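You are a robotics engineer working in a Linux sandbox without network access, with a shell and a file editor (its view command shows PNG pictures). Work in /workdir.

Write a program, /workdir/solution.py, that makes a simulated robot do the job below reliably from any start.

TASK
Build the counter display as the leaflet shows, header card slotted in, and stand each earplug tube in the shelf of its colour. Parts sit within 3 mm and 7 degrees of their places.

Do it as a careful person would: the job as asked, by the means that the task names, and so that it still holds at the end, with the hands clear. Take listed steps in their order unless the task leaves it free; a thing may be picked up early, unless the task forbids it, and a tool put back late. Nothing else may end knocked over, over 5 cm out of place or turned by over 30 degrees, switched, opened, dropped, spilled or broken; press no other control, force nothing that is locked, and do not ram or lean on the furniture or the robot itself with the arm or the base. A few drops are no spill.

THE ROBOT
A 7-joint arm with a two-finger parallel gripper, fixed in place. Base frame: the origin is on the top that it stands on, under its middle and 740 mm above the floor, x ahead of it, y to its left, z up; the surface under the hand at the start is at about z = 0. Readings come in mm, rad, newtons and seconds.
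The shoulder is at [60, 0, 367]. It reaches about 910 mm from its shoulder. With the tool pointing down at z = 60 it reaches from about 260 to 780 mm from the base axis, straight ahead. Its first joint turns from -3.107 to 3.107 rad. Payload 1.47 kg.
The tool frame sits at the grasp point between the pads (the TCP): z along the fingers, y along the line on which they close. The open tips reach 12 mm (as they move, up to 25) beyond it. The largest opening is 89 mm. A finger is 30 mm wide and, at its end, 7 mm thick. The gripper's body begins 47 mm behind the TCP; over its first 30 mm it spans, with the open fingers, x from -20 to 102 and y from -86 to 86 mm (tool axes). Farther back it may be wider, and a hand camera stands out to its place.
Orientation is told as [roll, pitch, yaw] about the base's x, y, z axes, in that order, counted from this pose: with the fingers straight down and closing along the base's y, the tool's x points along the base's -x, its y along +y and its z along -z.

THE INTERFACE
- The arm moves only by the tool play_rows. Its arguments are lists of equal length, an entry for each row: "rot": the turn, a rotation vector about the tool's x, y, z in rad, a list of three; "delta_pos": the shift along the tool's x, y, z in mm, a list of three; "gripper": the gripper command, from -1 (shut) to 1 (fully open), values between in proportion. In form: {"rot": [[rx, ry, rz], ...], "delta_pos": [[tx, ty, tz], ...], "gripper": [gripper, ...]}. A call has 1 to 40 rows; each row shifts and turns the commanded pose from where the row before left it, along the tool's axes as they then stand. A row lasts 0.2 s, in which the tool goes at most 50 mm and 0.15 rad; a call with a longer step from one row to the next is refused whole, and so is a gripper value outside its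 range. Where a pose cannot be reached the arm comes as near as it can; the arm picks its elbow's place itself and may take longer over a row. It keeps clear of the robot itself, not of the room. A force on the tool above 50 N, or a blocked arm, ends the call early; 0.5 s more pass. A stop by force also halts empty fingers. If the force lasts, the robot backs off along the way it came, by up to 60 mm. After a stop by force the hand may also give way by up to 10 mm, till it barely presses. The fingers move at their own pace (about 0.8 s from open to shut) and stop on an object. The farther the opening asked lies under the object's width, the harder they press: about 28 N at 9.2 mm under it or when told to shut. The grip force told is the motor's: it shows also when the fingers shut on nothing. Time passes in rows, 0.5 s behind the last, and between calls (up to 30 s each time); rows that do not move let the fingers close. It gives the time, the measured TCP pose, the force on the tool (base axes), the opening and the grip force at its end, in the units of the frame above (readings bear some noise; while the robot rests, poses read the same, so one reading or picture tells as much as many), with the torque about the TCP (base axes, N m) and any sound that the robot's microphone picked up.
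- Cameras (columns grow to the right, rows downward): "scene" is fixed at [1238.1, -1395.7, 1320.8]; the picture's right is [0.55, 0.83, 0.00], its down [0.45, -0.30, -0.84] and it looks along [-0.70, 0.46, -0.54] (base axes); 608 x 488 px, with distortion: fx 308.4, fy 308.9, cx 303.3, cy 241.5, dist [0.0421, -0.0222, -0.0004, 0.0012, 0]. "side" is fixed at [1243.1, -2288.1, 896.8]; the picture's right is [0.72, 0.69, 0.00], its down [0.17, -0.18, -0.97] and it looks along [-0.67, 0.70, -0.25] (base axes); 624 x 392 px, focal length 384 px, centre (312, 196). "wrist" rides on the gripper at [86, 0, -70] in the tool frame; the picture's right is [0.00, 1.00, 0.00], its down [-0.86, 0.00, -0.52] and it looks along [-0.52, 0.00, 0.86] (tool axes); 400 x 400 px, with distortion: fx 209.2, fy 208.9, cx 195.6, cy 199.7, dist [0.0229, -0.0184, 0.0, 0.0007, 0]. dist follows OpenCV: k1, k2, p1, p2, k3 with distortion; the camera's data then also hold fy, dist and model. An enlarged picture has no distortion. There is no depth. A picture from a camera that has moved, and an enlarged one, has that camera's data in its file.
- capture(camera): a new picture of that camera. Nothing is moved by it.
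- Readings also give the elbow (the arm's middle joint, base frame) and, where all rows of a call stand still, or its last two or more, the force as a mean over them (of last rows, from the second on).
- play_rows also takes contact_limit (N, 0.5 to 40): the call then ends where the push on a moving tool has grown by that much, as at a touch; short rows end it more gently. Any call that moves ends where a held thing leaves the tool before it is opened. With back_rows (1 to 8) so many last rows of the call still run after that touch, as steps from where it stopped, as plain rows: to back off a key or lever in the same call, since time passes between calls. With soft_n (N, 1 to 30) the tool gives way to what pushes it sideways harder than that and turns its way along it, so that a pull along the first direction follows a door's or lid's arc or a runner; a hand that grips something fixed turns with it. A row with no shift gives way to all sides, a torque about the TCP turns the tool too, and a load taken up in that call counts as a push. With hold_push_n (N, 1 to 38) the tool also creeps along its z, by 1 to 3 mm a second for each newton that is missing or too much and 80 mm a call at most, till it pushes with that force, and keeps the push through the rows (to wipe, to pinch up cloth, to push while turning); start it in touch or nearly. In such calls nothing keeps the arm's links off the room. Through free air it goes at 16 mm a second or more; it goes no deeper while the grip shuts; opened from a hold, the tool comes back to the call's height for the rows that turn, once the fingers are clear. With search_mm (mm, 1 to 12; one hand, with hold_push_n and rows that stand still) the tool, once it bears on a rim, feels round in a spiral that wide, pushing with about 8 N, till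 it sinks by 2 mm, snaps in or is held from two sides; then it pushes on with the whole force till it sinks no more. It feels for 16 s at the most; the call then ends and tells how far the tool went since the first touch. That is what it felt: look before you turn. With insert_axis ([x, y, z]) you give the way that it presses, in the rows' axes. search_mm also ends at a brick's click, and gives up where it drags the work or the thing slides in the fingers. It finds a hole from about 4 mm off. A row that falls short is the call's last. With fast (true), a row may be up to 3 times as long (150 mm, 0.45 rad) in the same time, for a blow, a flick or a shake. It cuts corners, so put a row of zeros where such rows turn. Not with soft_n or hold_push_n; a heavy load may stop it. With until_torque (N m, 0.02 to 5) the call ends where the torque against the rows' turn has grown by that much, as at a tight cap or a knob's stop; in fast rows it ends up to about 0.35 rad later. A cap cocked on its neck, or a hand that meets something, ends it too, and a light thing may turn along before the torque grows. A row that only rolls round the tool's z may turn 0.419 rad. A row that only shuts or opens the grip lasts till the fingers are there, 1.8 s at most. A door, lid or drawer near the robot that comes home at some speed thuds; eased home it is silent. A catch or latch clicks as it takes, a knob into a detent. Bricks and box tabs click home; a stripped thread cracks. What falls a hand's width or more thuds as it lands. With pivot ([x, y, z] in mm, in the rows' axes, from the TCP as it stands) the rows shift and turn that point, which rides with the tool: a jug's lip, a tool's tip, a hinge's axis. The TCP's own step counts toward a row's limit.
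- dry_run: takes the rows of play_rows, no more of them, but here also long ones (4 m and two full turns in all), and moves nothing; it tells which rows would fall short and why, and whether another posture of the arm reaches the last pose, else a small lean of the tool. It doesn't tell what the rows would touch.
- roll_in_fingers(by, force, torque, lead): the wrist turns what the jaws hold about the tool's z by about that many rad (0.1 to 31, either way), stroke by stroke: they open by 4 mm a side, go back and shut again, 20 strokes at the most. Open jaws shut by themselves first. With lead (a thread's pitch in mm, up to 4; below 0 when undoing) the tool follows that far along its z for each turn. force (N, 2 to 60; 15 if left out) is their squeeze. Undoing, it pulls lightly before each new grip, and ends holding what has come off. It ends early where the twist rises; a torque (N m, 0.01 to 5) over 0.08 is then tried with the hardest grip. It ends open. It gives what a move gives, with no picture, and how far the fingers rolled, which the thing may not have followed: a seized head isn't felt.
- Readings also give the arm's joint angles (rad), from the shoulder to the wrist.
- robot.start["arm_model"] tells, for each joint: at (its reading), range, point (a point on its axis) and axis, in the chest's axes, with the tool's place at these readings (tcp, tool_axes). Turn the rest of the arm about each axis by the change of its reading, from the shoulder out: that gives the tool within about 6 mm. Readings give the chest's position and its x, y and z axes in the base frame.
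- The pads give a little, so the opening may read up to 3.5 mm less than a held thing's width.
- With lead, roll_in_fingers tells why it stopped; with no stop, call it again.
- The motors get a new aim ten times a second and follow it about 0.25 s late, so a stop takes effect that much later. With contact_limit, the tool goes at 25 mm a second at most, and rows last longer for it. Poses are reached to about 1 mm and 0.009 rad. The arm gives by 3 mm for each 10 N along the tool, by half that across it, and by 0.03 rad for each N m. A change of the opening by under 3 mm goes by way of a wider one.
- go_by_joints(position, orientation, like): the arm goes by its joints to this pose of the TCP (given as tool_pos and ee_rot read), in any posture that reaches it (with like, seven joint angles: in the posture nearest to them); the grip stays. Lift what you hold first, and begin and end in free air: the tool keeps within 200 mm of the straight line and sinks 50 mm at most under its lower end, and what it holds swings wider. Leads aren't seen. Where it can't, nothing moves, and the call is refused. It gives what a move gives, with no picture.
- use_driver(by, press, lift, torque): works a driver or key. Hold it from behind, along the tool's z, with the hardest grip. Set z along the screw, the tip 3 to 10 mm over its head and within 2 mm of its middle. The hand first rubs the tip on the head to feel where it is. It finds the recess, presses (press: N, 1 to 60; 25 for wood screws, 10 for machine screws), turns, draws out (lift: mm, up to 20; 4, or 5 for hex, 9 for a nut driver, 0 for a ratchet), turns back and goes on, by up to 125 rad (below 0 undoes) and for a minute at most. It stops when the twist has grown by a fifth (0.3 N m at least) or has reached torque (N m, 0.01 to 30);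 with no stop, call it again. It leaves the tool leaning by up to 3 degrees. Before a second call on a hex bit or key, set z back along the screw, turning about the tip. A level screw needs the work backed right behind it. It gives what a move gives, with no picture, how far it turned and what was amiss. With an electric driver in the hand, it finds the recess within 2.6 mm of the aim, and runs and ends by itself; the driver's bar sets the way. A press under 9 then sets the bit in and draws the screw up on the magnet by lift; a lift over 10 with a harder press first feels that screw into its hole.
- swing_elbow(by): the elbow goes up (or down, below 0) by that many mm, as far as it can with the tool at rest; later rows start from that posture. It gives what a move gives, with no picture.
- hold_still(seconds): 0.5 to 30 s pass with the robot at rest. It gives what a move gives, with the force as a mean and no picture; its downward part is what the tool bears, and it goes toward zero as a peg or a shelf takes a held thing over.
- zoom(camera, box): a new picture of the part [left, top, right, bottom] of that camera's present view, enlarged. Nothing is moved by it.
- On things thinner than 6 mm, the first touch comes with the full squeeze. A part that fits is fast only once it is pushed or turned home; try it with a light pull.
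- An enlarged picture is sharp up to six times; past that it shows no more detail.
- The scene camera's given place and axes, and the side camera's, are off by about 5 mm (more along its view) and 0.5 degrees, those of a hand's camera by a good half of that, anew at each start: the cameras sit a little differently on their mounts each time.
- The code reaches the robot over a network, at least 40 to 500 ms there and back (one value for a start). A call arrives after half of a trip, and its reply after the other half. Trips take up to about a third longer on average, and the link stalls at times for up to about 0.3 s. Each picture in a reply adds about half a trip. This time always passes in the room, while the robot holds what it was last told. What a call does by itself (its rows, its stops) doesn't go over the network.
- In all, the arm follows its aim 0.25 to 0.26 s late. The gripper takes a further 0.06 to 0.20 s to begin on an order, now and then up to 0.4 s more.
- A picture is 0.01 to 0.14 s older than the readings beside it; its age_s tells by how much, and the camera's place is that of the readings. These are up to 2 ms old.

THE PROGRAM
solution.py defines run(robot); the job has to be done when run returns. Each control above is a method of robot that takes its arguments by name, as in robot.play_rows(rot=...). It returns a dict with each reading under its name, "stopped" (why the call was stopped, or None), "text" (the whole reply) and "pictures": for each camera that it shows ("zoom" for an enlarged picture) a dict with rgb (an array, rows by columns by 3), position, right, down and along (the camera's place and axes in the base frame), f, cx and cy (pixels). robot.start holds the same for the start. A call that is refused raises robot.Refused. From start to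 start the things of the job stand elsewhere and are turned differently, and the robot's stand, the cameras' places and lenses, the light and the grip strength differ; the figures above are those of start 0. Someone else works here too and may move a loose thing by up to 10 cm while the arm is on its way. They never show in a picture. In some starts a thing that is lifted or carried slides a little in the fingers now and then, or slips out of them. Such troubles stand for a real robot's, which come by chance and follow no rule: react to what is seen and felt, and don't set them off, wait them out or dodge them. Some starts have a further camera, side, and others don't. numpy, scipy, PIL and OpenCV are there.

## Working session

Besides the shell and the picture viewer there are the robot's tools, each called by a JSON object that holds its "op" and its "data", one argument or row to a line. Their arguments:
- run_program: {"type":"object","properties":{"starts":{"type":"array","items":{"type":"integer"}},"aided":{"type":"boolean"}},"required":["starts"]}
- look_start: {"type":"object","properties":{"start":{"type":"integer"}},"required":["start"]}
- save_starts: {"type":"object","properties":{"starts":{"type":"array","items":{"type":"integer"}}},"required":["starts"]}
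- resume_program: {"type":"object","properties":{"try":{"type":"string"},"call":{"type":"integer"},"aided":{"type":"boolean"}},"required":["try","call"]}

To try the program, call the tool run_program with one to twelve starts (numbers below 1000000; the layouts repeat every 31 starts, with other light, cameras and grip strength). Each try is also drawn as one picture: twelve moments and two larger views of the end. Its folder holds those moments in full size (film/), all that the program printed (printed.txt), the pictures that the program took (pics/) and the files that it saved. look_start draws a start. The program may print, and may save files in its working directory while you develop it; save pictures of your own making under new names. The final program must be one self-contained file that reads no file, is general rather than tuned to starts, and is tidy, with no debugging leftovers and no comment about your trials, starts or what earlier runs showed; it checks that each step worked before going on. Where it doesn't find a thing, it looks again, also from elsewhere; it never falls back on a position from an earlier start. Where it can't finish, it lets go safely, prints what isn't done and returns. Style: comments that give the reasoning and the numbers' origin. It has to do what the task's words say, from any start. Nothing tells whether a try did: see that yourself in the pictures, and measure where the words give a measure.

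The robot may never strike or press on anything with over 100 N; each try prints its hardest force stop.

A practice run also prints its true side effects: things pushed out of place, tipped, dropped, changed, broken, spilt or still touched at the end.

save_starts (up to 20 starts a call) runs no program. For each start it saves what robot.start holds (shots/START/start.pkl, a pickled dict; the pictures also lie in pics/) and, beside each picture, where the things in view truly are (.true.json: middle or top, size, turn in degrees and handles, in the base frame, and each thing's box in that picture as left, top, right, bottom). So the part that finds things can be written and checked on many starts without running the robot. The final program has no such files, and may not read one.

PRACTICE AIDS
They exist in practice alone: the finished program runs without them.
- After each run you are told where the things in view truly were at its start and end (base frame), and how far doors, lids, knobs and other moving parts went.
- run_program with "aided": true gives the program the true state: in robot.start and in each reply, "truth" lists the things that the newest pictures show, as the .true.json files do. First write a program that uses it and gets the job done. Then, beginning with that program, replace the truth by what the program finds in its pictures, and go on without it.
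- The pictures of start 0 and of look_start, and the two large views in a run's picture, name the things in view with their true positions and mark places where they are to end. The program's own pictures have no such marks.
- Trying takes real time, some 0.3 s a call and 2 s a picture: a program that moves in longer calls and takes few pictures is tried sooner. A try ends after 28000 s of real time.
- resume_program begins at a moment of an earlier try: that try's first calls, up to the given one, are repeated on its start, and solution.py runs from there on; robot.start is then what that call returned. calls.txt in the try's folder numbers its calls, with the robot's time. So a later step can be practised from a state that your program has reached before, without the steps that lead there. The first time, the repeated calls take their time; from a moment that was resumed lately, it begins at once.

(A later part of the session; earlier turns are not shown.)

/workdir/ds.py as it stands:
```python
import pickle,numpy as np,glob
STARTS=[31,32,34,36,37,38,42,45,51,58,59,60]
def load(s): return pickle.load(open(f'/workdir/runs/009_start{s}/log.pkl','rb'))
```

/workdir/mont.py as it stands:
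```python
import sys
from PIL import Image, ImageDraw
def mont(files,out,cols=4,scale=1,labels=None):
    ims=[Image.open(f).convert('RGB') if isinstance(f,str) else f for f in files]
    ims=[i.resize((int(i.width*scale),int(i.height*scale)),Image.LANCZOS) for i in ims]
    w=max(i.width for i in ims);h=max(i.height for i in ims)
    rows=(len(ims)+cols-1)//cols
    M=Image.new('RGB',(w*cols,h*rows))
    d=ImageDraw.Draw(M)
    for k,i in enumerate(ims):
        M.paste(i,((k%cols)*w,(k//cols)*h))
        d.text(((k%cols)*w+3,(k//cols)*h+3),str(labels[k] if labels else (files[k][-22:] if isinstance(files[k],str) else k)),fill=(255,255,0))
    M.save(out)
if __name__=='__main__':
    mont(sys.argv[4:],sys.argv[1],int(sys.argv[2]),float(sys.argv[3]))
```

```bash
cd /workdir && cat src/g_plan.py
```

```text
# ---------------------------------------------------------------------------
# Ways to hold each part and to put it down.  A hold is the tool's pose in the part's frame.
# In a square hold the pads come down parallel to the part; from any other hold, in which
# the pads turn the part as they close, it is only put down again, somewhere handier.
# ---------------------------------------------------------------------------
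Hold = collections.namedtuple("Hold", "tool width square")
Holds = collections.namedtuple("Holds", "tools costs width span")  # span: the width that open fingers must clear
SLACKS = (13.0, 8.0)  # by how much the fingers open wider than that: as a rule, and where it is tight


def pad_tips(width):
    return np.array([(x, y, tip_reach(width)) for x in (-15, 15) for y in (-width / 2, width / 2)])


def squared(tool, middle):
    """What becomes of a hold when the pads close; `middle` is a point midway between the gripped faces."""
    grip, closing = apply(tool, (0, 0, 18)), tool[:3, 1]
    k = np.abs(closing).argmax()
    grip[k] = middle[k]
    return pose(grip, turning(closing, np.eye(3)[k] * np.sign(closing[k])) @ tool[:3, :3]) @ pose((0, 0, -18))


def on_face(face, width, x, tilt, depth, roll=0.0):
    """The tool comes down on a face and closes along its y; the higher finger gets `depth` below it."""
    axes = tool_axes(0, tilt, roll)
    tips = pad_tips(width) @ axes.T
    higher = max(tips[0::2, 2].min(), tips[1::2, 2].min())
    return face @ pose((x - tips[:, 0].mean(), -tips[:, 1].mean(), -depth - higher), axes)


def face_holds(kind, faces, width, xs, tilts, depths, rolls=(0.0,), cost=0.0, offset=0.0):
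    """Those of all combinations in which only the pads touch the part.  Deep and central ones are best.

    With an offset the hand keeps that far to the side to which it is rolled, and the pads draw the part over."""
    options = list(itertools.product(faces, xs, tilts, depths, rolls))
    tools = np.array([on_face(face, width, *rest) @ pose(-offset * np.sign(rest[-1]) * EY) for face, *rest in options])
    costs = np.array([cost + (x / 40) ** 2 + ((depths[0] - depth) / 6) ** 2 + abs(roll) for _, x, _, depth, roll in options])
    span = width + 2.0 * any(rolls) + 2.4 * offset
    free = np.min([hand_boxes(span + slack).clearance(tools, kind.boxes, 3) for slack in SLACKS], 0) > 0.9
    return Holds(tools[free], costs[free], width, span)


def face(middle, normal, along):
    return pose(middle, np.column_stack([along, np.cross(normal, along), normal]))


def tube_holds(skew=0.0):
    """At any angle to its axis, with the pads' middle or, where the floor is near, with their tips.

    The pads grip from `low` upward, which as a rule leaves the lower end free for the hole."""
    tools, costs, line, tip = [], [], np.arange(-70, 70, 0.5), tip_reach(18)
    for tilt in sorted({*range(-24, 25, 2), -9, -7, 7, 9}) * np.array(0.1):
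        axes = tool_axes(0, tilt)
        way = np.sign(axes[0, 2])
        shifts = [] if skew else [-axes[0, 2] * (tip - 12)]
        if abs(tilt) > 0.5:
            shifts += [way * (beyond - (way * pad_tips(18) @ axes[0]).max()) for beyond in (6.5, 4.5)]
        for (i, x), low, angle in itertools.product(enumerate(shifts), (0, 6, -8, -21), {skew, -skew}):
            axis = np.column_stack([np.full_like(line, -x), 0 * line, line]) @ axes
            gripped = line[(np.abs(axis[:, 0]) < 15) & (np.abs(axis[:, 2] - tip + 19) < 19)]
            length = min(np.ptp(gripped), TUBE_HALF - low)
            grip = pose((0, 0, low + length / 2))
            tools.append(grip @ pose(axes=turn(EX * angle)) @ inv(grip) @ pose((x, 0, low - gripped.min()), axes))
            costs.append(max(0, 20 - length) / 12 + abs(low) / 20 + 0.3 * (0 < i == len(shifts) - 1) + (3 + 2 * skew) * bool(skew))
    return Holds(np.array(tools), np.array(costs), 18.0, 18 / np.cos(skew) + 30 * np.tan(skew))


TILTS = (0, 0.15, -0.15, 0.3, -0.3, 0.45, -0.45, 0.6, -0.6, 0.8, -0.8)
STEEP = (0, 0.35, -0.35, 0.6, -0.6, 0.8, -0.8, 0.95, -0.95)
SHELF_TOP, SHELF_BOTTOM = (face(way * SHELF_HALF * EZ, way * EZ, EX) for way in (1, -1))
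SHELF_EDGES = [face(way * SHELF_HALF * EY, way * EY, EX) for way in (1, -1)]
POSTS, THIRD_TABS, FIRST_TABS, SECOND_TABS, CARD_FACES = (
    [face(np.add(middle, way * half * normal), way * normal, heading * along) for way in (1, -1) for heading in (-1, 1)]
    for middle, half, normal, along in (((0, 57, 104), 2.5, EX, EZ), ((0, 43.5, 72), 2.5, EX, EZ), ((0, -46, 19), 2.5, EX, EY),
                                        ((0, -8, 31.5), 2.5, EX, EY), ((0, 0, 40), 1.5, EY, EX)))
CARD_ENDS = [face((95 * way, 0, 46), way * EX, heading * EZ) for way in (1, -1) for heading in (1, -1)]
TUBE_FLANKS = [face((TUBE_RADIUS, 0, 3.5), EX, heading * EY) for heading in (1, -1)]
HOLDS = {
    # A side is taken over its top step, above its centre of mass, with the camera looking along the steps.
    # If it has fallen flat, it is taken across its post, aslant, so that it can be stood up; or, only
    # to bring it into the open, between its foot and a tab.
    Side: [face_holds(Side, [face((0, 17, 74), EZ, -EY)], 5, (0, -8), (0, 0.15, -0.15, 0.3, 0.45, -0.45, 0.7), (18, 14)),
           face_holds(Side, POSTS, 16, (0, 6, -6), STEEP, (9, 5), cost=2),
           face_holds(Side, THIRD_TABS, 43, (0, 4, -4), STEEP, (9, 5), cost=2),
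           face_holds(Side, FIRST_TABS, 38, (0, 5, -5, 10, -10), TILTS[:9], (9, 5), cost=3),
           face_holds(Side, SECOND_TABS, 63, (0, 5, -5, 10, -10), TILTS[:9], (9, 5), cost=3)],
    # A card that has fallen flat is taken across its height, stood on end in its holder, and taken by that end.
    Card: [face_holds(Card, [face((0, 0, 80), EZ, way * EX) for way in (1, -1)], 3, (0, 45, -45), TILTS, (24,)),
           face_holds(Card, CARD_ENDS, 3, (0, 20, -20), STEEP, (30,), cost=2),
           face_holds(Card, CARD_FACES, 80, (0, 25, -25), STEEP, (7, 3.2), cost=2)],
    Shelf: [face_holds(Shelf, [SHELF_TOP], 34, (0, 22, -22, 45, -45, 66, -66), TILTS, (12, 9, 6, 3)),
            face_holds(Shelf, [SHELF_BOTTOM], 34, (0, 30, -30, 60, -60), STEEP, (13, 8), cost=2),
            face_holds(Shelf, SHELF_EDGES, 15, (0, 30, -30, 60, -60), TILTS[:7], (20, 12), cost=2),
            face_holds(Shelf, [SHELF_TOP, SHELF_BOTTOM], 34, (0, 30, -30, 60, -60), TILTS[:9], (9, 6, 3),
                       (0.1, -0.1, 0.2, -0.2, 0.28, -0.28, 0.4, -0.4), cost=3),
            face_holds(Shelf, [SHELF_TOP, SHELF_BOTTOM], 34, (0, 30, -30), TILTS[:5], (7, 5, 3),
                       (0.2, -0.2, 0.3, -0.3, 0.4, -0.4, 0.48, -0.48, 0.56, -0.56), cost=5, offset=6)],
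    # A tube that lies along something is taken by its two ends: 47 mm apart, or 54 with the ring.
    Tube: [tube_holds(), tube_holds(0.3), tube_holds(0.55),
           face_holds(Tube, TUBE_FLANKS, 54, (0, 5, -5, 9, -9), [0], (15, 12.5), cost=4)._replace(width=50.0)]}

# A way to put a thing down: its poses in the board's frame, the height of what bears it, what it costs to get
# on from there, the hold that has to be free for that, and how near to its full depth it has to get.
Lie = collections.namedtuple("Lie", "poses height cost onward within")
OPEN_SPOTS = ((BOARD_TOP, grid([-300, -210, 150, 185, 220, 255, 290], np.arange(-55, 111, 33)).reshape(-1, 2)),
              (0.0, [(x, -185) for x in range(-100, 301, 50)]))


def lies(kind, axes, cost, onward=None, spots=OPEN_SPOTS, yaws=np.arange(12) * np.pi / 6, sunk=0.0):
    corners = kind.corners @ axes.T
    under = pose(-np.append((corners.min(0) + corners.max(0))[:2] / 2, corners[:, 2].min() + sunk), axes)
    return [Lie(np.array([level(x, y, yaw, height) @ under for x, y in places for yaw in yaws]), height, cost, onward,
                sunk / 2 or np.inf) for height, places in spots]


def side_lies(way):
    onward = Hold(on_face(POSTS[1 - way], 16, 0, 0.8, 5), 16, True)
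    return lies(Side, turn(-way * EY * np.pi / 2), 6, onward, OPEN_SPOTS + ((PLINTH_TOP, [(x, 0) for x in (-25, 0, 25)]),))


def card_lies(way):
    """On end in one of the holders, or flat."""
    on_end, onward = turn(way * EY * np.pi / 2), Hold(on_face(CARD_FACES[1 - way], 80, 0, 0.95, 3.2), 80, True)
    return (lies(Card, on_end, 5, None, [(23.0, [CARD_HOLDER])], (0, np.pi), 12)
            + lies(Card, on_end, 7, None, [(21.0, grid(SIDE_HOLDERS_X, (-25, 0, 25)).reshape(-1, 2))], (-np.pi / 2, np.pi / 2), 10)
            + lies(Card, turn(way * EX * np.pi / 2), 14, onward))


def shelf_lies(way):
    """A shelf on its edge is let go at a slant, so that it drops flat.  One on its face is turned over by way of its end."""
    onward = Hold(on_face(SHELF_TOP, 34, 0, way * 0.8, 12), 34, True)
    return lies(Shelf, turn(way * EX * 0.6), 4) + lies(Shelf, turn(way * EY * np.pi / 2), 5, onward)


def tube_lies(way):
    """Laid down so that a slanting grasp from its cap's end can stand it up."""
    return lies(Tube, turn(way * EY * np.pi / 2), 5, Hold(pose((-22 * way, 0, 22), tool_axes(0, 0.7 * way)), 18, True))


LIES = {Side: side_lies(1) + side_lies(-1), Card: card_lies(1) + card_lies(-1),
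        Shelf: lies(Shelf, np.eye(3), 0) + shelf_lies(1) + shelf_lies(-1)
        + lies(Shelf, turn(EX * np.pi), 12, Hold(on_face(SHELF_BOTTOM, 34, 0, 0.8, 13), 34, True)),
        Tube: lies(Tube, np.eye(3), 0) + tube_lies(1) + tube_lies(-1)}

# ---------------------------------------------------------------------------
# What stands where, and which grasps and places are free
# ---------------------------------------------------------------------------
BACK_OFF, LIFT = 55.0, 35.0  # from a grasp along the fingers, which clears every part; straight up
PUTTING_DOWN = 4.0           # the cost of a second grasp, where a tool that leans by 1 rad costs 1
Grasp = collections.namedtuple("Grasp", "frame approach hold opening cost")
Place = collections.namedtuple("Place", "pose final within")


def backed(tools, by=BACK_OFF):
    return tools @ pose((0, 0, -by))


class World:
    def __init__(self, kinematics, board):
        self.kinematics, self.board, self.plinth = kinematics, board, board
        self.leaflet = board @ level(0, 175, 0)  # it stands behind the board; this does until it has been seen
        self.sides, self.shelves, self.tubes, self.parts = [Side("wood"), Side("wood")], [], [], []
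        self.card = Card("navy")
        self.failed = []  # the tool's poses in grasps and insertions that came to nothing

    def follow(self, leaflet, order):
        """Takes the shelves' order from the leaflet."""
        self.leaflet = leaflet
        for thing, T in zip(self.sides + [self.card], self.holders(self.sides[0]) + self.holders(self.card)):
            thing.pose = thing.last = T
        self.shelves = [Shelf(colour) for colour in order]
        self.tubes = [Tube(colour) for colour in order[::-1] for _ in HOLES_X]  # the top shelf first
        self.parts = self.sides + self.shelves + [self.card]

    def holders(self, plate):
        """How the sides or the card stand in the holders that are fixed to the board."""
        places = [CARD_HOLDER] if plate is self.card else [(x, 0) for x in SIDE_HOLDERS_X]
        return [self.board @ level(*place, 0, BOARD_TOP) for place in places]

    def shift(self, board, plinth):
        """What stands on the board or the plinth goes along with it."""
        for thing in self.parts + self.tubes:
            if thing.placed:
                thing.pose = plinth @ inv(self.plinth) @ thing.pose
            elif thing.pose is not None and self.height_at(thing.pose[:3, 3]):
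                thing.pose = board @ inv(self.board) @ thing.pose
        self.board, self.plinth = board, plinth

    def height_at(self, point):
        """Of the table, the board or the plinth."""
        x, y, _ = np.abs(apply(inv(self.board), point))
        return max([0.0] + [box[5] for box in (BOARD, PLINTH) if x < box[1] and y < box[3]])

    @property
    def floor(self):
        return TABLE + Boxes.of(BOARD).at(self.board)

    def solids(self, *without, leaflet=True):
        """Everything that stands on the table or the board."""
        boxes = ROBOT_BOXES + (FITTINGS + WALL).at(self.board) + (LEAFLET_BOXES if leaflet else NOTHING).at(self.leaflet)
        for thing in self.parts + self.tubes:
            if thing.pose is not None and thing not in without:
                boxes += thing.boxes.at(thing.pose)
        return boxes

    def hiding(self, *without, leaflet=True):
        return self.solids(*without, leaflet=leaflet) + Boxes.of(BOARD).at(self.board)

    def resting(self, thing, T):
        """The nearest pose in which the thing rests squarely on what is under it."""
        middle, T = apply(T, thing.marks.mean(0)), thing.alike(T)[0]
        k = np.abs(T[2, :3]).argmax()
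        T = pose(middle, turning(T[:3, k] * np.sign(T[2, k]), EZ) @ T[:3, :3]) @ pose(-thing.marks.mean(0))
        return raised(T, self.height_at(middle) - apply(T, thing.corners)[:, 2].min())

    def match(self, search, guesses, reach):
        """The pose that fits the edges best; one that rests squarely unless it fits clearly worse."""
        def sunk(poses):
            depths = self.floor.distance(placed(poses, search.thing.corners[::1 + len(search.thing.corners) // 20]))
            return 3 * np.minimum(depths.min((1, 2)) + 2, 0) ** 2

        free = search.best(guesses, reach, penalty=sunk)
        square = search.best(self.resting(search.thing, free.pose), reach + 2, FLAT)
        # A slight tilt lasts only if something props the thing up.
        unpropped = (apart(search.thing, free.pose, square.pose) < 10
                     and search.thing.boxes.clearance([raised(square.pose, 1)], search.hiding)[0] > -1)
        return square if square.score > (0.6 if unpropped else 0.88) * free.score else free

    def seat(self, part):
        """Where a side, a shelf or the card belongs, by the leaflet."""
        if part is self.card:
            return self.plinth @ level(0, FORK_Y, 0, SLOT_FLOOR + FORK_FLOOR - NOTCH_TOP)
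        if part in self.sides:
            return self.plinth @ level((SLOT_X, -SLOT_X)[self.sides.index(part)], 0, 0, SLOT_FLOOR)
        y, z = STEPS[self.shelves.index(part)]
        return self.plinth @ level(0, y, 0, SLOT_FLOOR + z + SHELF_HALF[2])

    def seats(self, thing):
        """All free poses in which the thing is in its place, and what each costs."""
        if thing in self.tubes:
            shelf = next(shelf for shelf in self.shelves if shelf.colour == thing.colour)
            seats = [shelf.pose @ pose((x, 0, SHELF_HALF[2] - HOLE_DEPTH + TUBE_HALF)) for x in HOLES_X]
        else:
            seats = [self.seat(part) for part in (self.sides if thing in self.sides else [thing])]
        others = [other.pose for other in self.parts + self.tubes
                  if type(other) is type(thing) and other is not thing and other.pose is not None]
        seats = np.reshape([thing.alike(seat) for seat in seats if all(gap(seat, T)[0] > 15 for T in others)], (-1, 4, 4))
        # The harder place is filled first: the farther slot, and the hole that would be left between two tubes.
        if thing in self.sides:
            ease = -np.linalg.norm(seats[:, :2, 3], axis=1) / 50
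        else:
            ease = np.abs(apply(inv(self.plinth), seats[:, :3, 3])[:, 0]) / 60
        return seats, ease - ease.min(initial=np.inf)

    def loose(self):
        return [thing for thing in self.shelves + self.tubes if not thing.placed and thing.pose is not None]

    def in_the_way(self, part):
        """Loose things that stand where the part goes, or that the finished display would shut in."""
        display = sum((other.boxes.at(self.seat(other)) for other in self.parts), NOTHING)
        for thing in self.loose():
            room = thing.boxes.clearance([thing.pose], display, 100)[0]
            if thing is not part and room < 100:
                solids = self.solids(*self.parts, *self.tubes) + display
                if room < 8 or (thing in self.tubes and self.grasp_costs(thing, HOLDS[Tube][0], solids)[1].min() > 2):
                    yield thing

    def spots(self, thing, ways):
        """For each way to put the thing down, the best free poses and what each costs."""
        solids, spots = self.hiding(thing), []
        for lie in ways:
            poses, taller = self.board @ lie.poses, solids.corners()[..., 2].max(1) > lie.height + 0.5
            room = thing.boxes.clearance(poses, Boxes(solids.poses[taller], solids.halves[taller]), 60)
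            costs = lie.cost + ((np.linalg.norm(poses[:, :2, 3], axis=1) - 520) / 250) ** 2 + (60 - room) / 30
            poses, costs = poses[room > 18], costs[room > 18]
            if lie.onward:
                costs += self.rate(poses @ lie.onward.tool, lie.onward.width, lie.onward.width + SLACKS[0], self.solids(thing)) / 2
            best = np.argsort(costs)[:min(100, np.isfinite(costs).sum())]
            spots.append((lie, poses[best], costs[best] + PUTTING_DOWN * (1 + thing.put_downs / 2)))
        return spots

    def rate(self, tools, width, opening, solids, above=LIFT, steepest=1.05):
        """The cost of opening or shutting the fingers at each tool pose; infinite if it can't be done.

        A pose that has failed before costs extra, so that another way gets its turn."""
        cost = np.arccos(np.clip(-tools[:, 2, 2], -1, 1)) ** 2
        cost[cost > steepest ** 2] = np.inf
        for failed in self.failed:
            cost += 2 * np.exp(-(((tools - failed)[:, :3] / [0.4, 0.4, 0.4, 12]) ** 2).sum((1, 2)))
        for poses, gape in ((tools, width), (tools, opening), (backed(tools, 25), opening), (backed(tools), opening),
                            (raised(tools, above), width)):
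            if len(left := np.flatnonzero(np.isfinite(cost))):
                hand = hand_boxes(min(gape, FULL_OPENING))
                # The tips may just touch what is under them, but nothing beside them.
                room = hand.clearance(raised(poses[left], 2), solids + ROBOT_BOXES.grown(10), 8)
                height = hand.clearance(poses[left], self.floor + solids, 1.5)
                cost[left] += np.where((room > 1.5) & (height > -0.5), (8 - room) ** 2 / 60 + 2 * (1.5 - height), np.inf)
        for poses in (tools, backed(tools), raised(tools, above)):
            if len(left := np.flatnonzero(np.isfinite(cost))):
                q, reached = self.kinematics.inverse(poses[left])
                # Near a stretched or folded elbow, or the end of the wrist's turn, little is left to correct with.
                strain = np.maximum(0, np.column_stack([0.9 - q[:, 3], 3 * (q[:, 3] - 3.0), np.abs(q[:, 6]) - 2.7]))
                cost[left] += np.where(reached, 0.5 * strain.sum(1) + 0.3 * np.abs(q[:, 2]), np.inf)
        return cost

    def best_place(self, thing, hold, seats, spots, solids, limit=np.inf):
        """The cheapest place for a thing in this hold and its cost, or None if none is under the limit."""
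        opening, best = hold.width + SLACKS[-1], None
        if hold.square and seats:
            tools = seats[0] @ hold.tool
            costs = self.rate(tools, hold.width, opening, solids, thing.depth + 25, thing.steepest)
            costs += seats[1] + 1.5 * (1 - tools[:, 2, 2] ** 2)
            if costs.min(initial=np.inf) < limit:
                best, limit = Place(seats[0][costs.argmin()], True, thing.seated_within), costs.min()
        for lie, poses, prices in spots() if limit > PUTTING_DOWN else ():
            for drop in (0, 4, 8):  # the fingers may reach below the thing
                cheap = prices + drop / 4 < limit
                costs = self.rate(raised(poses[cheap], drop) @ hold.tool, hold.width, opening, solids) + prices[cheap] + drop / 4
                if costs.min(initial=np.inf) < limit:
                    best, limit = Place(raised(poses[cheap][costs.argmin()], drop), False, lie.within), costs.min()
                    break
        return best, limit

    def grasp_costs(self, thing, holds, solids):
        """The best opening and the cost for each of the thing's frames and each hold."""
        frames, openings = thing.alike(thing.pose), np.minimum(holds.span + np.array(SLACKS), FULL_OPENING)
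        tools = (frames[:, None] @ holds.tools).reshape(-1, 4, 4)
        costs = np.array([self.rate(tools, holds.width, opening, solids) + 0.4 * i for i, opening in enumerate(openings)])
        costs = costs.reshape(len(openings), len(frames), -1) + holds.costs
        return openings[costs.argmin(0)], costs.min(0)

    def plan(self, thing, aside=False, without=()):
        """The grasp that is cheapest together with the place that it allows, or None."""
        solids, frames, best, least = self.solids(thing, *without), thing.alike(thing.pose), None, np.inf
        seats, spots = None if aside else self.seats(thing), functools.cache(lambda: self.spots(thing, LIES[type(thing)]))
        for holds in HOLDS[type(thing)]:
            square = holds.span == holds.width
            if holds.costs.min() + PUTTING_DOWN * (not square) >= least:
                continue
            openings, costs = self.grasp_costs(thing, holds, solids)
            for h in np.argsort(costs.min(0))[:120]:
                f, tool = costs[:, h].argmin(), holds.tools[h]
                if costs[f, h] >= least:
                    break
                hold = Hold(tool if square else squared(tool, np.zeros(3)), holds.width, square)
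                place, cost = self.best_place(thing, hold, seats, spots, solids, least - costs[f, h])
                if place:
                    least = costs[f, h] + cost
                    best = Grasp(frames[f], tool, hold, openings[f, h], least)
        return best
```

```bash
cd /workdir && cat src/i_build.py src/j_run.py src/z_dev.py
```

```text
# ---------------------------------------------------------------------------
# Handling the parts
# ---------------------------------------------------------------------------
# Where a thing is aimed beside its place, miss after miss: a spiral that leaves no
# point within 3.5 mm farther from an aim than the 1.5 mm that the chamfers take up.
PECKS = np.array([1.2 * np.sqrt(k) * turn(2.4 * k * EZ) @ EX for k in (0, *range(8))])


class Builder(Scout):
    def __init__(self, robot):
        super().__init__(robot)
        self.grasped = None  # how the held thing sat in the fingers when they closed
        self.aside = False  # whether the held thing is only to be put out of the way
        self.misses = 0     # how often it has not gone into its place
        self.stale = False  # whether something may have moved since the last survey
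        self.doubted = []   # poses at which a close look did not show what a survey had found

    def look_again(self, thing, frame):
        """The thing's pose from close by, just before the grasp: someone may have moved it."""
        picture, hiding = self.picture(apply(frame, thing.corners)), self.world.hiding(thing)
        random, middle = np.random.default_rng(0), apply(frame, thing.marks.mean(0))
        spread = np.linspace(0, 1, 3000)[:, None]
        turns = spread * random.normal(0, 0.12, (3000, 1)) * EZ
        if isinstance(thing, Tube) and frame[2, 2] > 0.99:  # an upright tube looks the same however it is turned
            turns *= 0
        guesses = moved(frame, spread * random.normal(0, 14, (3000, 3)) * [1, 1, 0], turns, middle)
        seen = EdgeSearch([picture], thing, hiding).best(guesses, 3.0, FLAT)
        if seen.share > thing.sure and coloured_share([picture], thing, seen.pose, hiding) > 0.5:
            return seen.pose
        if seen.sought < 25 or any(apart(thing, frame, T) < 6 for T in self.doubted):
            return frame
        self.doubted.append(frame)
        thing.lose()
        raise Failed(f"the {thing} is no longer where it was seen")

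    def pick(self, thing, grasp, aside):
        """Takes the thing up, unless it turns out to lie so differently that the grasp needs planning anew."""
        arm, hold = self.arm, grasp.hold
        planned = grasp.frame @ grasp.approach
        self.world.failed.append(planned)
        arm.open_to(grasp.opening)
        self.travel(backed(planned))
        # The camera lies between the fingers' planes, so a plate held by its faces shows only its edge.
        thing.pose = grasp.frame if hold.width < 6 else self.look_again(thing, grasp.frame)
        tool = thing.pose @ grasp.approach
        far, turned = gap(tool, planned)
        if far > 3 or turned > 0.08:
            self.world.failed.pop()
            return
        arm.jump(backed(tool, 30), arm.joints)
        arm.move(tool, step=5, contact_limit=5)
        reached = gap(arm.tool, tool)[0] < 2.5
        if reached:
            arm.open_to(0)
        # The pads give, so the opening reads up to 3.5 mm less than the width.
        if not reached or not max(1.5, hold.width - 3.5) < arm.opening < hold.width + (1.5 if hold.square else 5):
            thing.lose()
            arm.open_to(grasp.opening)
            arm.move(backed(tool), step=15)
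            raise Failed(f"the fingers did not get hold of the {thing}")
        self.hold = hold._replace(tool=hold.tool @ pose((inv(tool) @ arm.tool)[:3, 3] * [1, 0, 1]))
        self.held, self.grasped, self.aside, self.misses, arm.holding = thing, self.hold, aside, 0, arm.opening
        heights = np.arange(LIFT, 140, 20)
        clear = self.room([raised(arm.aim, h) for h in heights], 3) > 2
        arm.move(raised(arm.aim, heights[clear.argmax()]), step=7)
        self.world.failed.pop()

    def look_in_hand(self):
        """Measures how the thing sits in the fingers.

        When the grip fails for a moment, the thing falls a little and swings between the pads."""
        thing, tool, random, count = self.held, self.arm.tool, np.random.default_rng(0), 30000
        edgeways = self.hold.width < 6
        if self.arm.opening > self.hold.width + 1.5:  # it has rolled and wedges the fingers apart
            self.hold = self.hold._replace(square=False)
        if edgeways and thing is self.world.card:
            return
        expected, grip, closing = tool @ inv(self.hold.tool), apply(tool, (0, 0, 12)), tool[:3, 1]
        down = unit(closing[2] * closing - EZ)
        # Where the pads grip only a narrow strip, it can also roll about that.
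        strip, rolls = (tool[:3, 0], 0.0) if edgeways or isinstance(thing, Tube) else (expected[:3, 0], 1.0)
        swing, roll = random.standard_cauchy((2, count, 1))
        shifts = random.exponential(6, (count, 1)) * down + np.cross(random.laplace(0, 2, (count, 3)), closing)
        guesses = moved(expected, shifts, thing.swing * swing * closing + 0.04 * rolls * roll * strip,
                        grip + random.normal(0, 7, (count, 3)))
        guesses[0] = expected
        pads = apply(tool, grid((-14, -5, 5, 14), [0], tip_reach(self.hold.width) - np.array([0, 15]))).reshape(-1, 3)

        def unlikeliness(poses):
            motions = poses @ inv(expected)
            turned, shift = np.linalg.norm(turn_of(motions), axis=1), placed(motions, grip[None])[:, 0] - grip
            fall = np.maximum(shift @ down, 0)
            stray = np.linalg.norm(shift - np.outer(fall, down), axis=1) / (1 + 8 * turned)
            outside = np.maximum(thing.boxes.distance(placed(inv(poses), pads)).min((1, 2)), 0)
            return (3 * np.log1p(turned / 0.03) + 1.5 * np.log1p(fall / 2) + 3 * np.log1p(stray ** 2)
                    + (shift @ closing / 0.6) ** 2 + outside ** 2)

        edges = thing.edges
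        if edgeways:  # only the short edges across a side's steps tell anything
            edges = edges[np.abs(edges[:, 3]) > 0.9] * np.append(np.ones(14), 2).astype(np.float32)
        points = placed(guesses[:12], edges[:, :3]).reshape(-1, 3)
        picture = self.picture(points[(points - grip) @ tool[:3, 0] > 0] if edgeways else points)
        seen = EdgeSearch([picture], thing, edges=edges).best(guesses, 2.0, (1, 0.3, 1, rolls, 1, 0),
                                                              np.column_stack([strip, closing, np.cross(strip, closing)]), unlikeliness)
        if apart(thing, seen.pose, expected) > (1.5 if isinstance(thing, Tube) else 2.5):  # less is the picture's own error
            self.hold = self.hold._replace(tool=inv(seen.pose) @ tool)

    def choose_place(self, final=True):
        """The thing's seat, else a free spot; if it can't be laid down properly, it is lowered as it hangs."""
        thing, world = self.held, self.world
        hanging = lies(thing, TOOL_DOWN @ self.hold.tool[:3, :3].T, 30)
        place, _ = world.best_place(thing, self.hold, world.seats(thing) if final and not self.aside else None,
                                    lambda: world.spots(thing, LIES[type(thing)] * final + hanging), world.solids(thing))
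        if place is None:
            raise Failed(f"there is no place for the {thing} as it is held")
        return place

    def put(self, place):
        """Sets the held thing down there, unless it has slid so far that the place has to be chosen anew."""
        arm, thing, world, before = self.arm, self.held, self.world, self.hold.tool
        world.failed.append(place.pose @ before)
        clear = thing.depth + thing.unseen_slide + 12
        hovers = [shifted(place.pose @ before, world.board[:3, :3] @ (0, y, clear + 18)) for y in (0, -8)]  # off the posts
        self.travel(hovers[(self.room(hovers, 10) + 20 * arm.kinematics.inverse(hovers)[1]).argmax()])
        self.look_in_hand()
        far, turned = gap(before, self.hold.tool)
        if far > 4 or turned > 0.08 or (place.final and not self.hold.square):
            world.failed.pop()
            return
        tool = shifted(place.pose @ self.hold.tool, world.board[:3, :3] @ PECKS[self.misses % len(PECKS)])
        above = raised(tool, clear)
        arm.jump(above, arm.joints)
        touched = arm.move(raised(tool, -10), step=3, contact_limit=4)
        # If it stops early wherever it is aimed, it may have slid unseen: the inspection will tell.
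        within = place.within + thing.unseen_slide * (self.misses >= len(PECKS))
        if within < np.inf and not (touched and -6 < self.press_home(tool) < within):
            if arm.tool[2, 3] < tool[2, 3]:  # it hangs higher than the picture seemed to show
                self.hold = self.grasped
            arm.move(raised(arm.aim, max(0, above[2, 3] + 18 - arm.aim[2, 3])), step=7)
            self.check_display([self.picture()])
            self.misses += 1
            if self.misses % len(PECKS) == 0:
                raise Failed(f"the {thing} did not go into its place")
            world.failed.pop()
            return
        world.failed.pop()
        self.let_go(place.pose)
        if place.final:
            thing.placed = True
            self.inspect(thing)
        else:  # it may roll, turn or topple
            thing.lose()
            thing.put_downs += 1
            self.stale = True

    def press_home(self, tool):
        """A push takes the thing over the chamfers.  Tells how far above its place it stays."""
        arm = self.arm
        left = arm.tool[2, 3] - tool[2, 3]
        while left > 1.2:
            arm.play([arm.aim], rest=5, hold_push_n=12, insert_axis=(-EZ @ arm.aim[:3, :3]).tolist())
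            arm.play([], rest=1)
            before, left = left, arm.tool[2, 3] - tool[2, 3]
            if before - left < 4.5:  # the arm's own give is 3.6 mm
                break
        return left

    def let_go(self, T):
        """The fingers open as wide as there is room for, and draw back along themselves."""
        arm, thing, width = self.arm, self.held, self.hold.width
        roomy = hand_boxes(min(width + SLACKS[0], FULL_OPENING)).clearance([raised(arm.aim, 2)], self.world.solids(thing), 3)[0] > 2
        thing.pose, thing.last, self.held = T, T, None
        arm.open_to(width + SLACKS[not roomy])
        arm.move(backed(raised(arm.aim, 1), 30), step=8)
        arm.move(backed(arm.aim, BACK_OFF - 30))

    def check_display(self, pictures):
        """The plinth has play between its corner blocks and the shelves on their tabs: measures them anew."""
        world = self.world
        carried = self.moving_boxes().at(self.arm.tool) if self.held else NOTHING
        self.check_plinth(pictures, world.hiding(self.held) + carried)
        for shelf in world.shelves:
            if shelf.placed:
                seen = EdgeSearch(pictures, shelf, world.hiding(shelf, self.held) + carried).best(shelf.pose, 1.5, FLAT)
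                if seen.share > shelf.sure and seen.sought > 200 and apart(shelf, seen.pose, world.seat(shelf)) < 3.5:
                    motion = seen.pose @ inv(shelf.pose)
                    for thing in [shelf] + world.tubes:
                        if thing.placed and thing.colour == shelf.colour:
                            thing.pose = motion @ thing.pose

    def inspect(self, *things):
        """Looks at the display from the front and confirms that these things sit as they should."""
        world = self.world
        self.arm.open_to(FULL_OPENING)
        pictures = self.views(world.board, [((0, -160, 280), (0, 0, 70))],
                              around=apply(world.board, np.vstack([block(-150, 150, -130, 0, 11, 20), (0, 57, 150)])))
        if not pictures:
            raise Failed("the hand can't get in front of the display")
        self.check_display(pictures)
        for thing in [thing for thing in things if not self.sits(thing)]:
            seat = thing.pose
            self.look_closely(thing)
            if thing.pose is None or apart(thing, thing.pose, seat) > 4:
                thing.placed = False
            else:
                thing.pose = seat
        if amiss := [thing for thing in things if not thing.placed]:
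            raise Failed(f"the {amiss[0]} does not sit in its place")

    def sits(self, thing):
        """Whether its edges show at its seat: within the task's 3 mm and the picture's own error."""
        picture = self.picture(apply(thing.pose, thing.corners))
        seen = EdgeSearch([picture], thing, self.world.hiding(thing)).best(thing.pose, 2.0, FLAT)
        return seen.share > 0.55 * thing.sure and apart(thing, seen.pose, thing.pose) < 5


# ---------------------------------------------------------------------------
# The job
# ---------------------------------------------------------------------------
def next_move(world):
    """What to take next, by which grasp, and whether it is only to be put aside; None when all is done.

    The leaflet's order is: sides, shelves from the bottom up, card, tubes."""
    steps = [world.sides, *([part] for part in world.shelves + [world.card]), world.tubes]
    wanted = next(filter(None, ([thing for thing in step if not thing.placed] for step in steps)), None)
    if not wanted:
        return None
    known = [thing for thing in wanted if thing.pose is not None]
    if not known or (wanted[0] in world.sides and len(known) < len(wanted)):
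        raise Failed(f"the {wanted[0]} was not found")
    for thing in world.in_the_way(known[0]) if known[0] in world.parts else ():
        if grasp := world.plan(thing, aside=True):
            return thing, grasp, True
    for thing in known:
        if grasp := world.plan(thing):
            return thing, grasp, False
    # Nothing can be grasped as things stand, so the neighbour that is in the way goes first.
    for thing in known:
        near = sorted((other for other in world.loose() if other is not thing),
                      key=lambda other: thing.boxes.at(thing.pose).distance(other.pose[:3, 3]).min())[:4]
        for count, other in enumerate(near, 1):
            if world.plan(thing, without=near[:count]) and (grasp := world.plan(other, aside=True)):
                return other, grasp, True
    for thing in known:
        thing.lose()
    raise Failed(f"there is no way to grasp the {known[0]}")


def build(builder):
    builder.get_bearings()
    world, troubles = builder.world, collections.Counter()
    for _ in range(150):  # the 15 things take two steps each if all goes well
        try:
            if builder.held:
                builder.put(builder.choose_place())
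            elif builder.stale:
                builder.survey()
                builder.stale = False
            elif move := next_move(world):
                builder.pick(*move)
            else:
                return builder.inspect(world.card, *world.tubes)
        except Failed as trouble:
            if isinstance(trouble, Dropped):
                builder.held.last = builder.arm.tool @ inv(builder.hold.tool)
                builder.held.lose()
                builder.held = None
            builder.stale = builder.stale or not builder.held
            troubles[str(trouble)] += 1
            if troubles[str(trouble)] > 7 or troubles.total() > 25:
                raise
            print(f"Trying again: {trouble}.")
    raise Failed("it took too many attempts")


def give_up(builder):
    """Lays down what is in the hand, takes the hand clear and tells what is left to do."""
    world = builder.world
    try:
        for _ in range(4):
            if builder.held:
                builder.put(builder.choose_place(final=False))
        if world:
            builder.views(world.board, [((0, -100, 390), (0, 0, 0))])
    except Failed as trouble:
        print(f"While clearing the hand: {trouble}.")
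    missing = [str(thing) for thing in world.parts + world.tubes if not thing.placed] if world else []
    print("Not in place:", ", ".join(missing) or "everything")


def run(robot):
    builder = Builder(robot)
    try:
        build(builder)
        print("The display is built and filled.")
    except Failed as trouble:
        print(f"Stopped: {trouble}.")
        give_up(builder)


# ---- development only ----
import pickle, time, traceback
SABOTAGE = []; MODE = 'plates'
_run = run
def run(robot):
    rr = np.random.default_rng(int(robot.start['pictures']['wrist']['rgb'].sum()))
    if MODE == 'plates': SABOTAGE[:] = [(Side, rr.integers(2)), (Shelf, rr.integers(3)), (Card, 0)]
    log = open('log.txt', 'w'); PICS = []; state = {'stack': [], 'n': 0}
    np.set_printoptions(precision=1, suppress=True, linewidth=200)
    def say(*a):
        b = state.get('b')
        print(f"{b.arm.reply['t']:6.0f}" if b else '', *a, file=log, flush=True)
    def B(T):
        w = state['b'].world
        if T is None: return None
        L = inv(w.board) @ T
        return f"{L[:3,3]} tilt{np.degrees(np.arccos(np.clip(abs(L[2,2]),0,1))):.0f}{'v' if L[2,2]<0 else ''} yaw{np.degrees(np.arctan2(L[1,0],L[0,0])):.0f}"
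    class R:
        start = robot.start; Refused = robot.Refused
        def __getattr__(s, n):
            def f(**k):
                try: r = getattr(robot, n)(**k)
                except robot.Refused as e: say('   REFUSED', n, str(e)[:20], np.round(state['b'].arm.joints, 2).tolist(), np.round(k.get('like', 0), 2).tolist(), np.round(state['b'].arm.tool[:3,3]), np.round(k.get('position', 0))); raise
                state['n'] += 1
                if r.get('t', 0) > 3000: raise RuntimeError('too long')
                if n == 'zoom': state['zoom'] = r
                if 'hold_push_n' in k: say('    push', str(r['stopped'])[17:50], 'z', round(r['tool_pos'][2] - state['z'], 1), 'F', r['force'])
                elif (r.get('stopped') and 'as was asked' not in r['stopped']) or 'sound' in r['text']:
                    say('   ', n, {x: y for x, y in k.items() if x in ('contact_limit',)}, str(r.get('stopped'))[:110], r.get('sound', ''), 'op', r.get('opening'), 'F', r.get('force'))
                if 'tool_pos' in r: state['z'] = r['tool_pos'][2]
                return r
            return f
    def truth_of(T, th):
        kind = type(th).__name__
        tr = [t for t in state['zoom'].get('truth') or [] if kind.lower() in t['name']]
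        if not tr or T is None: return ''
        c = apply(T, {'Tube': (0, 0, 3.5), 'Side': (0, 0, 65), 'Card': (0, 0, 40), 'Shelf': (0, 0, 0)}[kind])
        t = min(tr, key=lambda t: np.linalg.norm(t['centre'] - c))
        return f"[err {(c - t['centre']) @ state['b'].world.board[:3,:3]} tilt {np.degrees(np.arccos(np.clip(T[2,2],-1,1))):.0f}/{t.get('tilt')}]"
    def wrap(cls, name, after=None, before=None):
        old = getattr(cls, name)
        def new(self, *a, **k):
            if isinstance(self, Scout): state['b'] = self
            x = before(self, *a, **k) if before else None
            state['stack'].append(name)
            try: r = old(self, *a, **k)
            finally: state['stack'].pop()
            if after: after(self, r, x, *a, **k)
            return r
        setattr(cls, name, new)
    def pic(s, p, x, *a, **k):
        z = state['zoom']; w = s.world; state['fit'] = None
        PICS.append(dict(tag='/'.join(state['stack']), data=z['pictures']['zoom'], tool=p.tool, opening=s.arm.opening, truth=z.get('truth'), t=s.arm.reply['t'], n=state['n'],
                         held=s.held and (w.parts + w.tubes).index(s.held), hold=s.held and s.hold.tool, mount=s.lens.mount, cast=s.lens.cast,
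                         world=w and (w.board, w.plinth, w.leaflet, [(type(t).__name__, t.colour, t.pose, t.placed) for t in w.parts + w.tubes])))
    wrap(Scout, 'picture', pic)
    wrap(EdgeSearch, 'best', lambda s, r, *a, **k: state.update(fit=r))
    g = globals(); oldplausible = g['plausible']
    def plausible2(search, seen):
        r = oldplausible(search, seen); state['fit'] = seen; thing = search.thing
        if not r or thing.colour not in COLOURS: say('  plausible', thing, r, fs(), f'{seen.score:.0f} col {coloured_share(search.pictures, thing, seen.pose, search.hiding):.2f}', B(seen.pose))
        return r
    g['plausible'] = plausible2
    def fs(): f = state.get('fit'); return f"#{len(PICS)-1} " + (f"{f.share:.2f}/{f.sought:.0f}" if f else '')
    for n in ('get_bearings', 'survey'): wrap(Scout, n)
    wrap(Builder, 'inspect'); wrap(Builder, 'put')
    wrap(Scout, 'look_closely', lambda s, r, x, t: say('  close', t, fs(), B(t.pose), truth_of(t.pose, t)))
    wrap(Scout, 'locate', lambda s, r, x, p: say('LOCATE', len(p), '; '.join(f"{t} {B(t.pose)}" for t in s.world.shelves + s.world.tubes if not t.placed)))
    def picked(s, r, x, thing, *a):
        say('  picked', s.arm.opening if s.held else 'NO')
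        if s.held and SABOTAGE and isinstance(thing, SABOTAGE[0][0]):
            if SABOTAGE[0][1] > 0: SABOTAGE[0] = (SABOTAGE[0][0], SABOTAGE[0][1] - 1); return
            SABOTAGE.pop(0); rng = np.random.default_rng(int(abs(s.world.board[0, 3]) * 1000)); a = s.arm
            spin = s.hold.width > 20
            a.move(shifted(a.aim, rng.uniform(0, 25) * EZ + rng.normal(0, 8, 3) * [1, 1, 0]) @ pose(axes=turn(rng.normal(0, 1, 3) * [.25 + .3 * spin, .1, .15])))
            a.holding = None; a.grip = 1.0; a.play([a.aim], rest=5); a.move(raised(a.aim, 60)); say('  SABOTAGE')
            raise Dropped('sabotage')
    wrap(Builder, 'pick', picked,
         lambda s, t, gr, aside: say('PICK', t, B(t.pose), 'tool', B(gr.frame @ gr.approach), f"cost {gr.cost:.1f} open {gr.opening:.0f}", 'askew' * (not gr.hold.square), 'aside' * aside, 'call', state['n']))
    wrap(Builder, 'look_again', lambda s, r, x, t, f: say('  again', fs(), (r - f)[:3, 3], truth_of(r, t)))
    def inhand(s, r, x):
        T = s.arm.tool @ inv(s.hold.tool); E = s.arm.tool @ inv(x)
        say('  inhand', fs(), 'used', (T - E)[:3, 3] @ s.arm.tool[:3, :3], f"{np.degrees(gap(T,E)[1]):.1f}", 'op', s.arm.opening, truth_of(T, s.held))
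    wrap(Builder, 'look_in_hand', inhand, lambda s: s.hold.tool)
    wrap(Builder, 'choose_place', lambda s, r, x, **k: say('PUT', s.held, 'final' if r.final else 'spot', B(r.pose), 'tool', B(r.pose @ s.hold.tool), 'MISS%d' % s.misses if s.misses else ''))
    wrap(Builder, 'press_home', lambda s, r, x, tool: say(f'  home {x:.1f}', (s.arm.tool - tool)[:3, 3] @ s.world.board[:3, :3]), lambda s, tool: s.arm.tool[2, 3] - tool[2, 3])
    wrap(Builder, 'sits', lambda s, r, x, t: say('  sits', t, r, fs(), f"{apart(t, state['fit'].pose, t.pose):.1f}", truth_of(t.pose, t), 'plinth', B(s.world.plinth)[:16]))
    oldlocate = Scout.locate
    def locked(s, p):
        import fcntl, os
        while True:
            for k in range(3):
                fd = os.open(f'/tmp/locate{k}.lock', os.O_CREAT | os.O_RDWR, 0o666)
                try: fcntl.flock(fd, fcntl.LOCK_EX | (fcntl.LOCK_NB if k < 2 else 0)); break
                except OSError: os.close(fd)
            break
        state['fd'] = fd
        try: return oldlocate(s, p)
        finally: unlock()
    def unlock():
        import os
        if state.get('fd') is not None: os.close(state.pop('fd'))
    Scout.locate = locked
    oldprint = print
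    def pr(*a, **k):
        if 'file' in k: return oldprint(*a, **k)
        say('!!!!', *a)
        if not a[0].startswith('Trying'): oldprint(*a)
    g['print'] = pr
    t0 = time.process_time()
    try: _run(R())
    except Exception: traceback.print_exc(file=log); oldprint('CRASH', traceback.format_exc()[-300:])
    say('cpu', round(time.process_time() - t0), 'calls', state['n'], 'pics', len(PICS))
    pickle.dump(PICS, open('pics.pkl', 'wb')); log.close()
```

```bash
cd /workdir && cat dev.py | head -80; cat lg.sh; ./lg.sh 017 65 0 9999 190 | tail -32
```

```text
import os;os.environ["OPENBLAS_NUM_THREADS"]="1"
import glob,pickle,numpy as np,sys,time
from PIL import Image
from mont import mont
from ds import *
for _f in sorted(glob.glob('/workdir/src/[a-s]_*.py')): exec(compile(open(_f).read(),_f,'exec'))
np.set_printoptions(precision=2,suppress=True,linewidth=170)
def toolof(r): return pose(r["tool_pos"], Rotation.from_euler("xyz", r["ee_rot"]).as_matrix() @ TOOL_DOWN)
def pics(s):
    LOG,TR,B,st=load(s);lens=Lens(st['pictures']['wrist'],toolof(st))
    P=[Picture(l[2],lens,toolof(l[1]),l[1]['opening']) for l in LOG]
    for p,l in zip(P,LOG): p.tag=l[0];p.raw=l[2]['rgb']
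    lens.balance(P[:3])
    return P,TR,B,lens
def classes(p):
    o=np.repeat(p.rgb.mean(2,keepdims=True),3,2)*0.6
    for n,c in (('wood',(200,160,60)),('red',(255,0,0)),('green',(0,255,0)),('blue',(40,80,255))):
        m=p.feature(n)[...,None];o=o*(1-m)+m*np.array(c)
    return o
def draw(p,shapes=(),T=np.eye(4),s=2,gain=1.4,img=None,col=(255,255,255),cover=None):
    im=np.clip((p.rgb if img is None else img)*gain,0,255).astype(np.uint8)
    if cover is not None: im[p.depths(cover)<300]//=2
    im=cv2.resize(im,None,fx=s,fy=s,interpolation=cv2.INTER_CUBIC)
    for f,c in shapes:
        pts,n=p.outline(apply(T,c),1.0)
        for u in (p.project(pts)[0]+.5)*s-.5:
            u=np.round(u).astype(int)
            if (u>=0).all() and (u<400*s).all(): im[u[1],u[0]]=col
    return Image.fromarray(im)

def bc(*s): return Boxes.of(s).corners()[0]
def dims(sets,feature,span,reach=1.5):
    """sets: list of (pictures,T,hiding); refine the six faces of a box"""
    span=np.array(span,float)
    for it,rc in enumerate((reach*2,reach,reach)):
        A=[];b=[]
        for P,T,hid in sets:
            for p in P:
                if not hasattr(p,'cov'): p.cov=p.depths(hid)
                pts,out=p.outline(apply(T,bc(*span)),1.0)
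                if not len(pts): continue
                px,d=p.project(pts);ok=p.read(p.cov,px,0)>d-4
                if not ok.any(): continue
                pts,out,px,d=pts[ok],out[ok],px[ok],d[ok]
                f=p.edges(feature,px,out,max(2,rc*p.f/d.mean()))
                pl=unit(np.column_stack([out,-((out*(px-p.centre)).sum(1)+f)/p.f]));loc=apply(inv(p.camera),pts)
                own=pl@p.camera[:3,:3].T@T[:3,:3];l=apply(inv(T),pts)
                J=np.stack([own[:,k//2]*(np.abs(l[:,k//2]-span[k])<1e-4) for k in range(6)],1)
                g=np.isfinite(f);w=1/np.hypot(.5*d/p.f,.15)
                A.append((J*w[:,None])[g]);b.append(((pl*loc).sum(1)*w)[g])
        A=np.concatenate(A);b=np.concatenate(b);x=np.zeros(6)
        for _ in range(8):
            w=1/(1+((b+A@x)/1.5)**2)**2
            x=-np.linalg.solve(A.T*w@A+np.eye(6)*3,A.T@(w*b))
        span+=x
    return span,np.median(np.abs(b+A@x)),len(b)
def orth(p,T,O,U,V,ur,vr,s=4,grid=10,gain=1.3):
    import ortho as o
    C=inv(T)@p.camera
    return o.ortho(dict(position=C[:3,3],right=C[:3,0],down=C[:3,1],along=C[:3,2],f=p.f,cx=p.centre[0]+.5,cy=p.centre[1]+.5,rgb=p.raw),O,U,V,ur,vr,s,grid,gain)
class RL:
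    def __init__(s,run):
        s.L=pickle.load(open(glob.glob(f'/workdir/runs/{run}*/pics.pkl')[0],'rb'))
    def pic(s,i):
        d=s.L[i];l=Lens.__new__(Lens);l.mount=l.nominal=d['mount'];l.cast=d['cast']
        p=Picture(d['data'],l,d['tool'],d['opening']);p.raw=d['data']['rgb'];return p
    def world(s,i):
        b,pl,lf,th=s.L[i]['world'];w=World(KIN,b);w.follow(lf,[t[1] for t in th[2:5]]);w.plinth=pl
        for t,x in zip(w.parts+w.tubes,th): t.pose,t.placed=x[2],x[3]
        return w
    def held(s,i):
        w=s.world(i);d=s.L[i];return (w.parts+w.tubes)[d['held']],d['tool']@inv(d['hold'])
def sheet(ims,cols=3,size=400):
    W=Image.new('RGB',(cols*size,size*((len(ims)+cols-1)//cols)))
    for k,im in enumerate(ims): W.paste(im.resize((size,size)),(k%cols*size,k//cols*size))
    W.save('/workdir/v/a.png')
def drawe(p,th,Ts,s=1,gain=1.5,cols=((255,255,255),(255,0,255),(255,255,0))):
    im=np.clip(p.rgb*gain,0,255).astype(np.uint8);im=cv2.resize(im,None,fx=s,fy=s,interpolation=cv2.INTER_CUBIC)
    for T,col in zip(Ts,cols):
        e=th.edges;eye=apply(inv(T),p.camera[:3,3])
#!/bin/bash
# lg.sh RUN START T0 T1 [width]
cut -c1-${5:-170} /workdir/runs/$1_start$2/log.txt | sed 's/  */ /g; s/tilt0 //g; s/\[ /[/g' | awk -v a=$3 -v b=$4 '$1>=a && $1<=b'
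 1594 plausible wood side True #211 0.23/2986 433 col 0.75 [-269.8 -72.1 69.6] tilt47v yaw90
 1594 plausible wood side False #211 0.17/4356 378 col 0.00 [-59.2 -138.9 13.4] tilt86v yaw152
 1594 plausible red tube False #211 0.15/828 57 col 0.58 [-211.6 85.6 52.5] tilt11 yaw-44
 1632 plausible wood side False #214 0.10/1939 40 col 0.82 [-266.7 -74.6 76. ] tilt46v yaw90
 1632 close wood side #214 0.10/1939 None 
 1650 close green tube #216 0.51/348 [-214.4 -60.9 20. ] tilt90v yaw-135 [err [-0. 0.2 0. ] tilt 90/90]
 1650 LOCATE 8 red shelf [384. -63.4 13.5] tilt8 yaw70; green shelf [228.1 63.4 18.5] yaw157; blue shelf [225.6 -39.7 18.5] yaw1; blue tube [-193.6 -110.4 34.5] yaw
 1650 !!!! Trying again: the wood side was not found.
 1687 plausible wood side False #224 0.14/3874 222 col 0.98 [-72.9 12.4 32.2] tilt7 yaw-0
 1687 plausible wood side True #224 0.30/1752 393 col 1.00 [-71.5 4.2 26.7] tilt84v yaw26
 1687 plausible wood side False #224 0.17/4188 363 col 0.25 [-205.9 -101.8 94.8] tilt77v yaw-90
 1687 plausible green tube False #224 0.22/1073 150 col 0.74 [-220.9 -72.1 20. ] tilt90v yaw-135
 1687 plausible red tube False #224 0.15/823 61 col 0.47 [-210.5 88.2 51.7] tilt23 yaw-48
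 1725 plausible wood side True #227 0.33/570 144 col 1.00 [-71. 2. 25.9] tilt78v yaw4
 1725 close wood side #227 0.33/570 [-71. 2. 25.9] tilt78v yaw4 [err [215.6 -9.6 -53.5] tilt 102/34]
 1725 LOCATE 8 red shelf [384. -63.4 13.5] tilt8 yaw70; green shelf [228.1 63.4 18.5] yaw157; blue shelf [225.6 -39.7 18.5] yaw1; blue tube [-193.6 -110.4 34.5] yaw
 1725 !!!! Trying again: there is no way to grasp the wood side.
 1773 plausible wood side False #235 0.13/3738 183 col 0.98 [-72. -0.7 28.8] tilt8 yaw-1
 1773 plausible wood side True #235 0.30/2781 601 col 1.00 [-186.2 12.7 13.2] tilt34 yaw3
 1773 plausible wood side False #235 0.13/4190 223 col 0.85 [-87.6 69.6 94.3] tilt87v yaw178
 1773 plausible wood side False #235 0.14/3104 197 col 0.95 [71.3 3.5 30.7] tilt16 yaw-1
 1773 plausible wood side True #235 0.21/2433 321 col 0.87 [-223.4 -95. 19.3] tilt90v yaw12
 1773 plausible wood side True #235 0.32/1425 336 col 1.00 [-71. 4. 26.2] tilt83v yaw15
 1822 plausible wood side True #238 0.36/2156 605 col 1.00 [-186. 12.1 11.2] tilt34 yaw1
 1822 close wood side #238 0.36/2156 [-186. 12.1 11.2] tilt34 yaw1 [err [0.4 -0. -1.1] tilt 34/34]
 1841 plausible wood side True #241 0.37/514 149 col 1.00 [-71.2 3. 25.1] tilt79v yaw2
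 1841 close wood side #241 0.37/514 [-71.2 3. 25.1] tilt79v yaw2 [err [215.6 -8.8 -53.6] tilt 101/34]
 1856 close green tube #244 0.58/463 [-214.6 -61.3 20. ] tilt90v yaw-135 [err [-0.3 -0.2 -0. ] tilt 90/90]
 1873 close red tube #247 0.59/265 [-223.5 90.4 20. ] tilt90v yaw-135 [err [0.1 0.2 0. ] tilt 90/90]
 1873 LOCATE 8 red shelf [384. -63.4 13.5] tilt8 yaw70; green shelf [228.1 63.4 18.5] yaw157; blue shelf [225.6 -39.7 18.5] yaw1; blue tube [-193.6 -110.4 34.5] yaw
 1873 !!!! Trying again: there is no way to grasp the wood side.
 1895 cpu 627 calls 1009 pics 248
```

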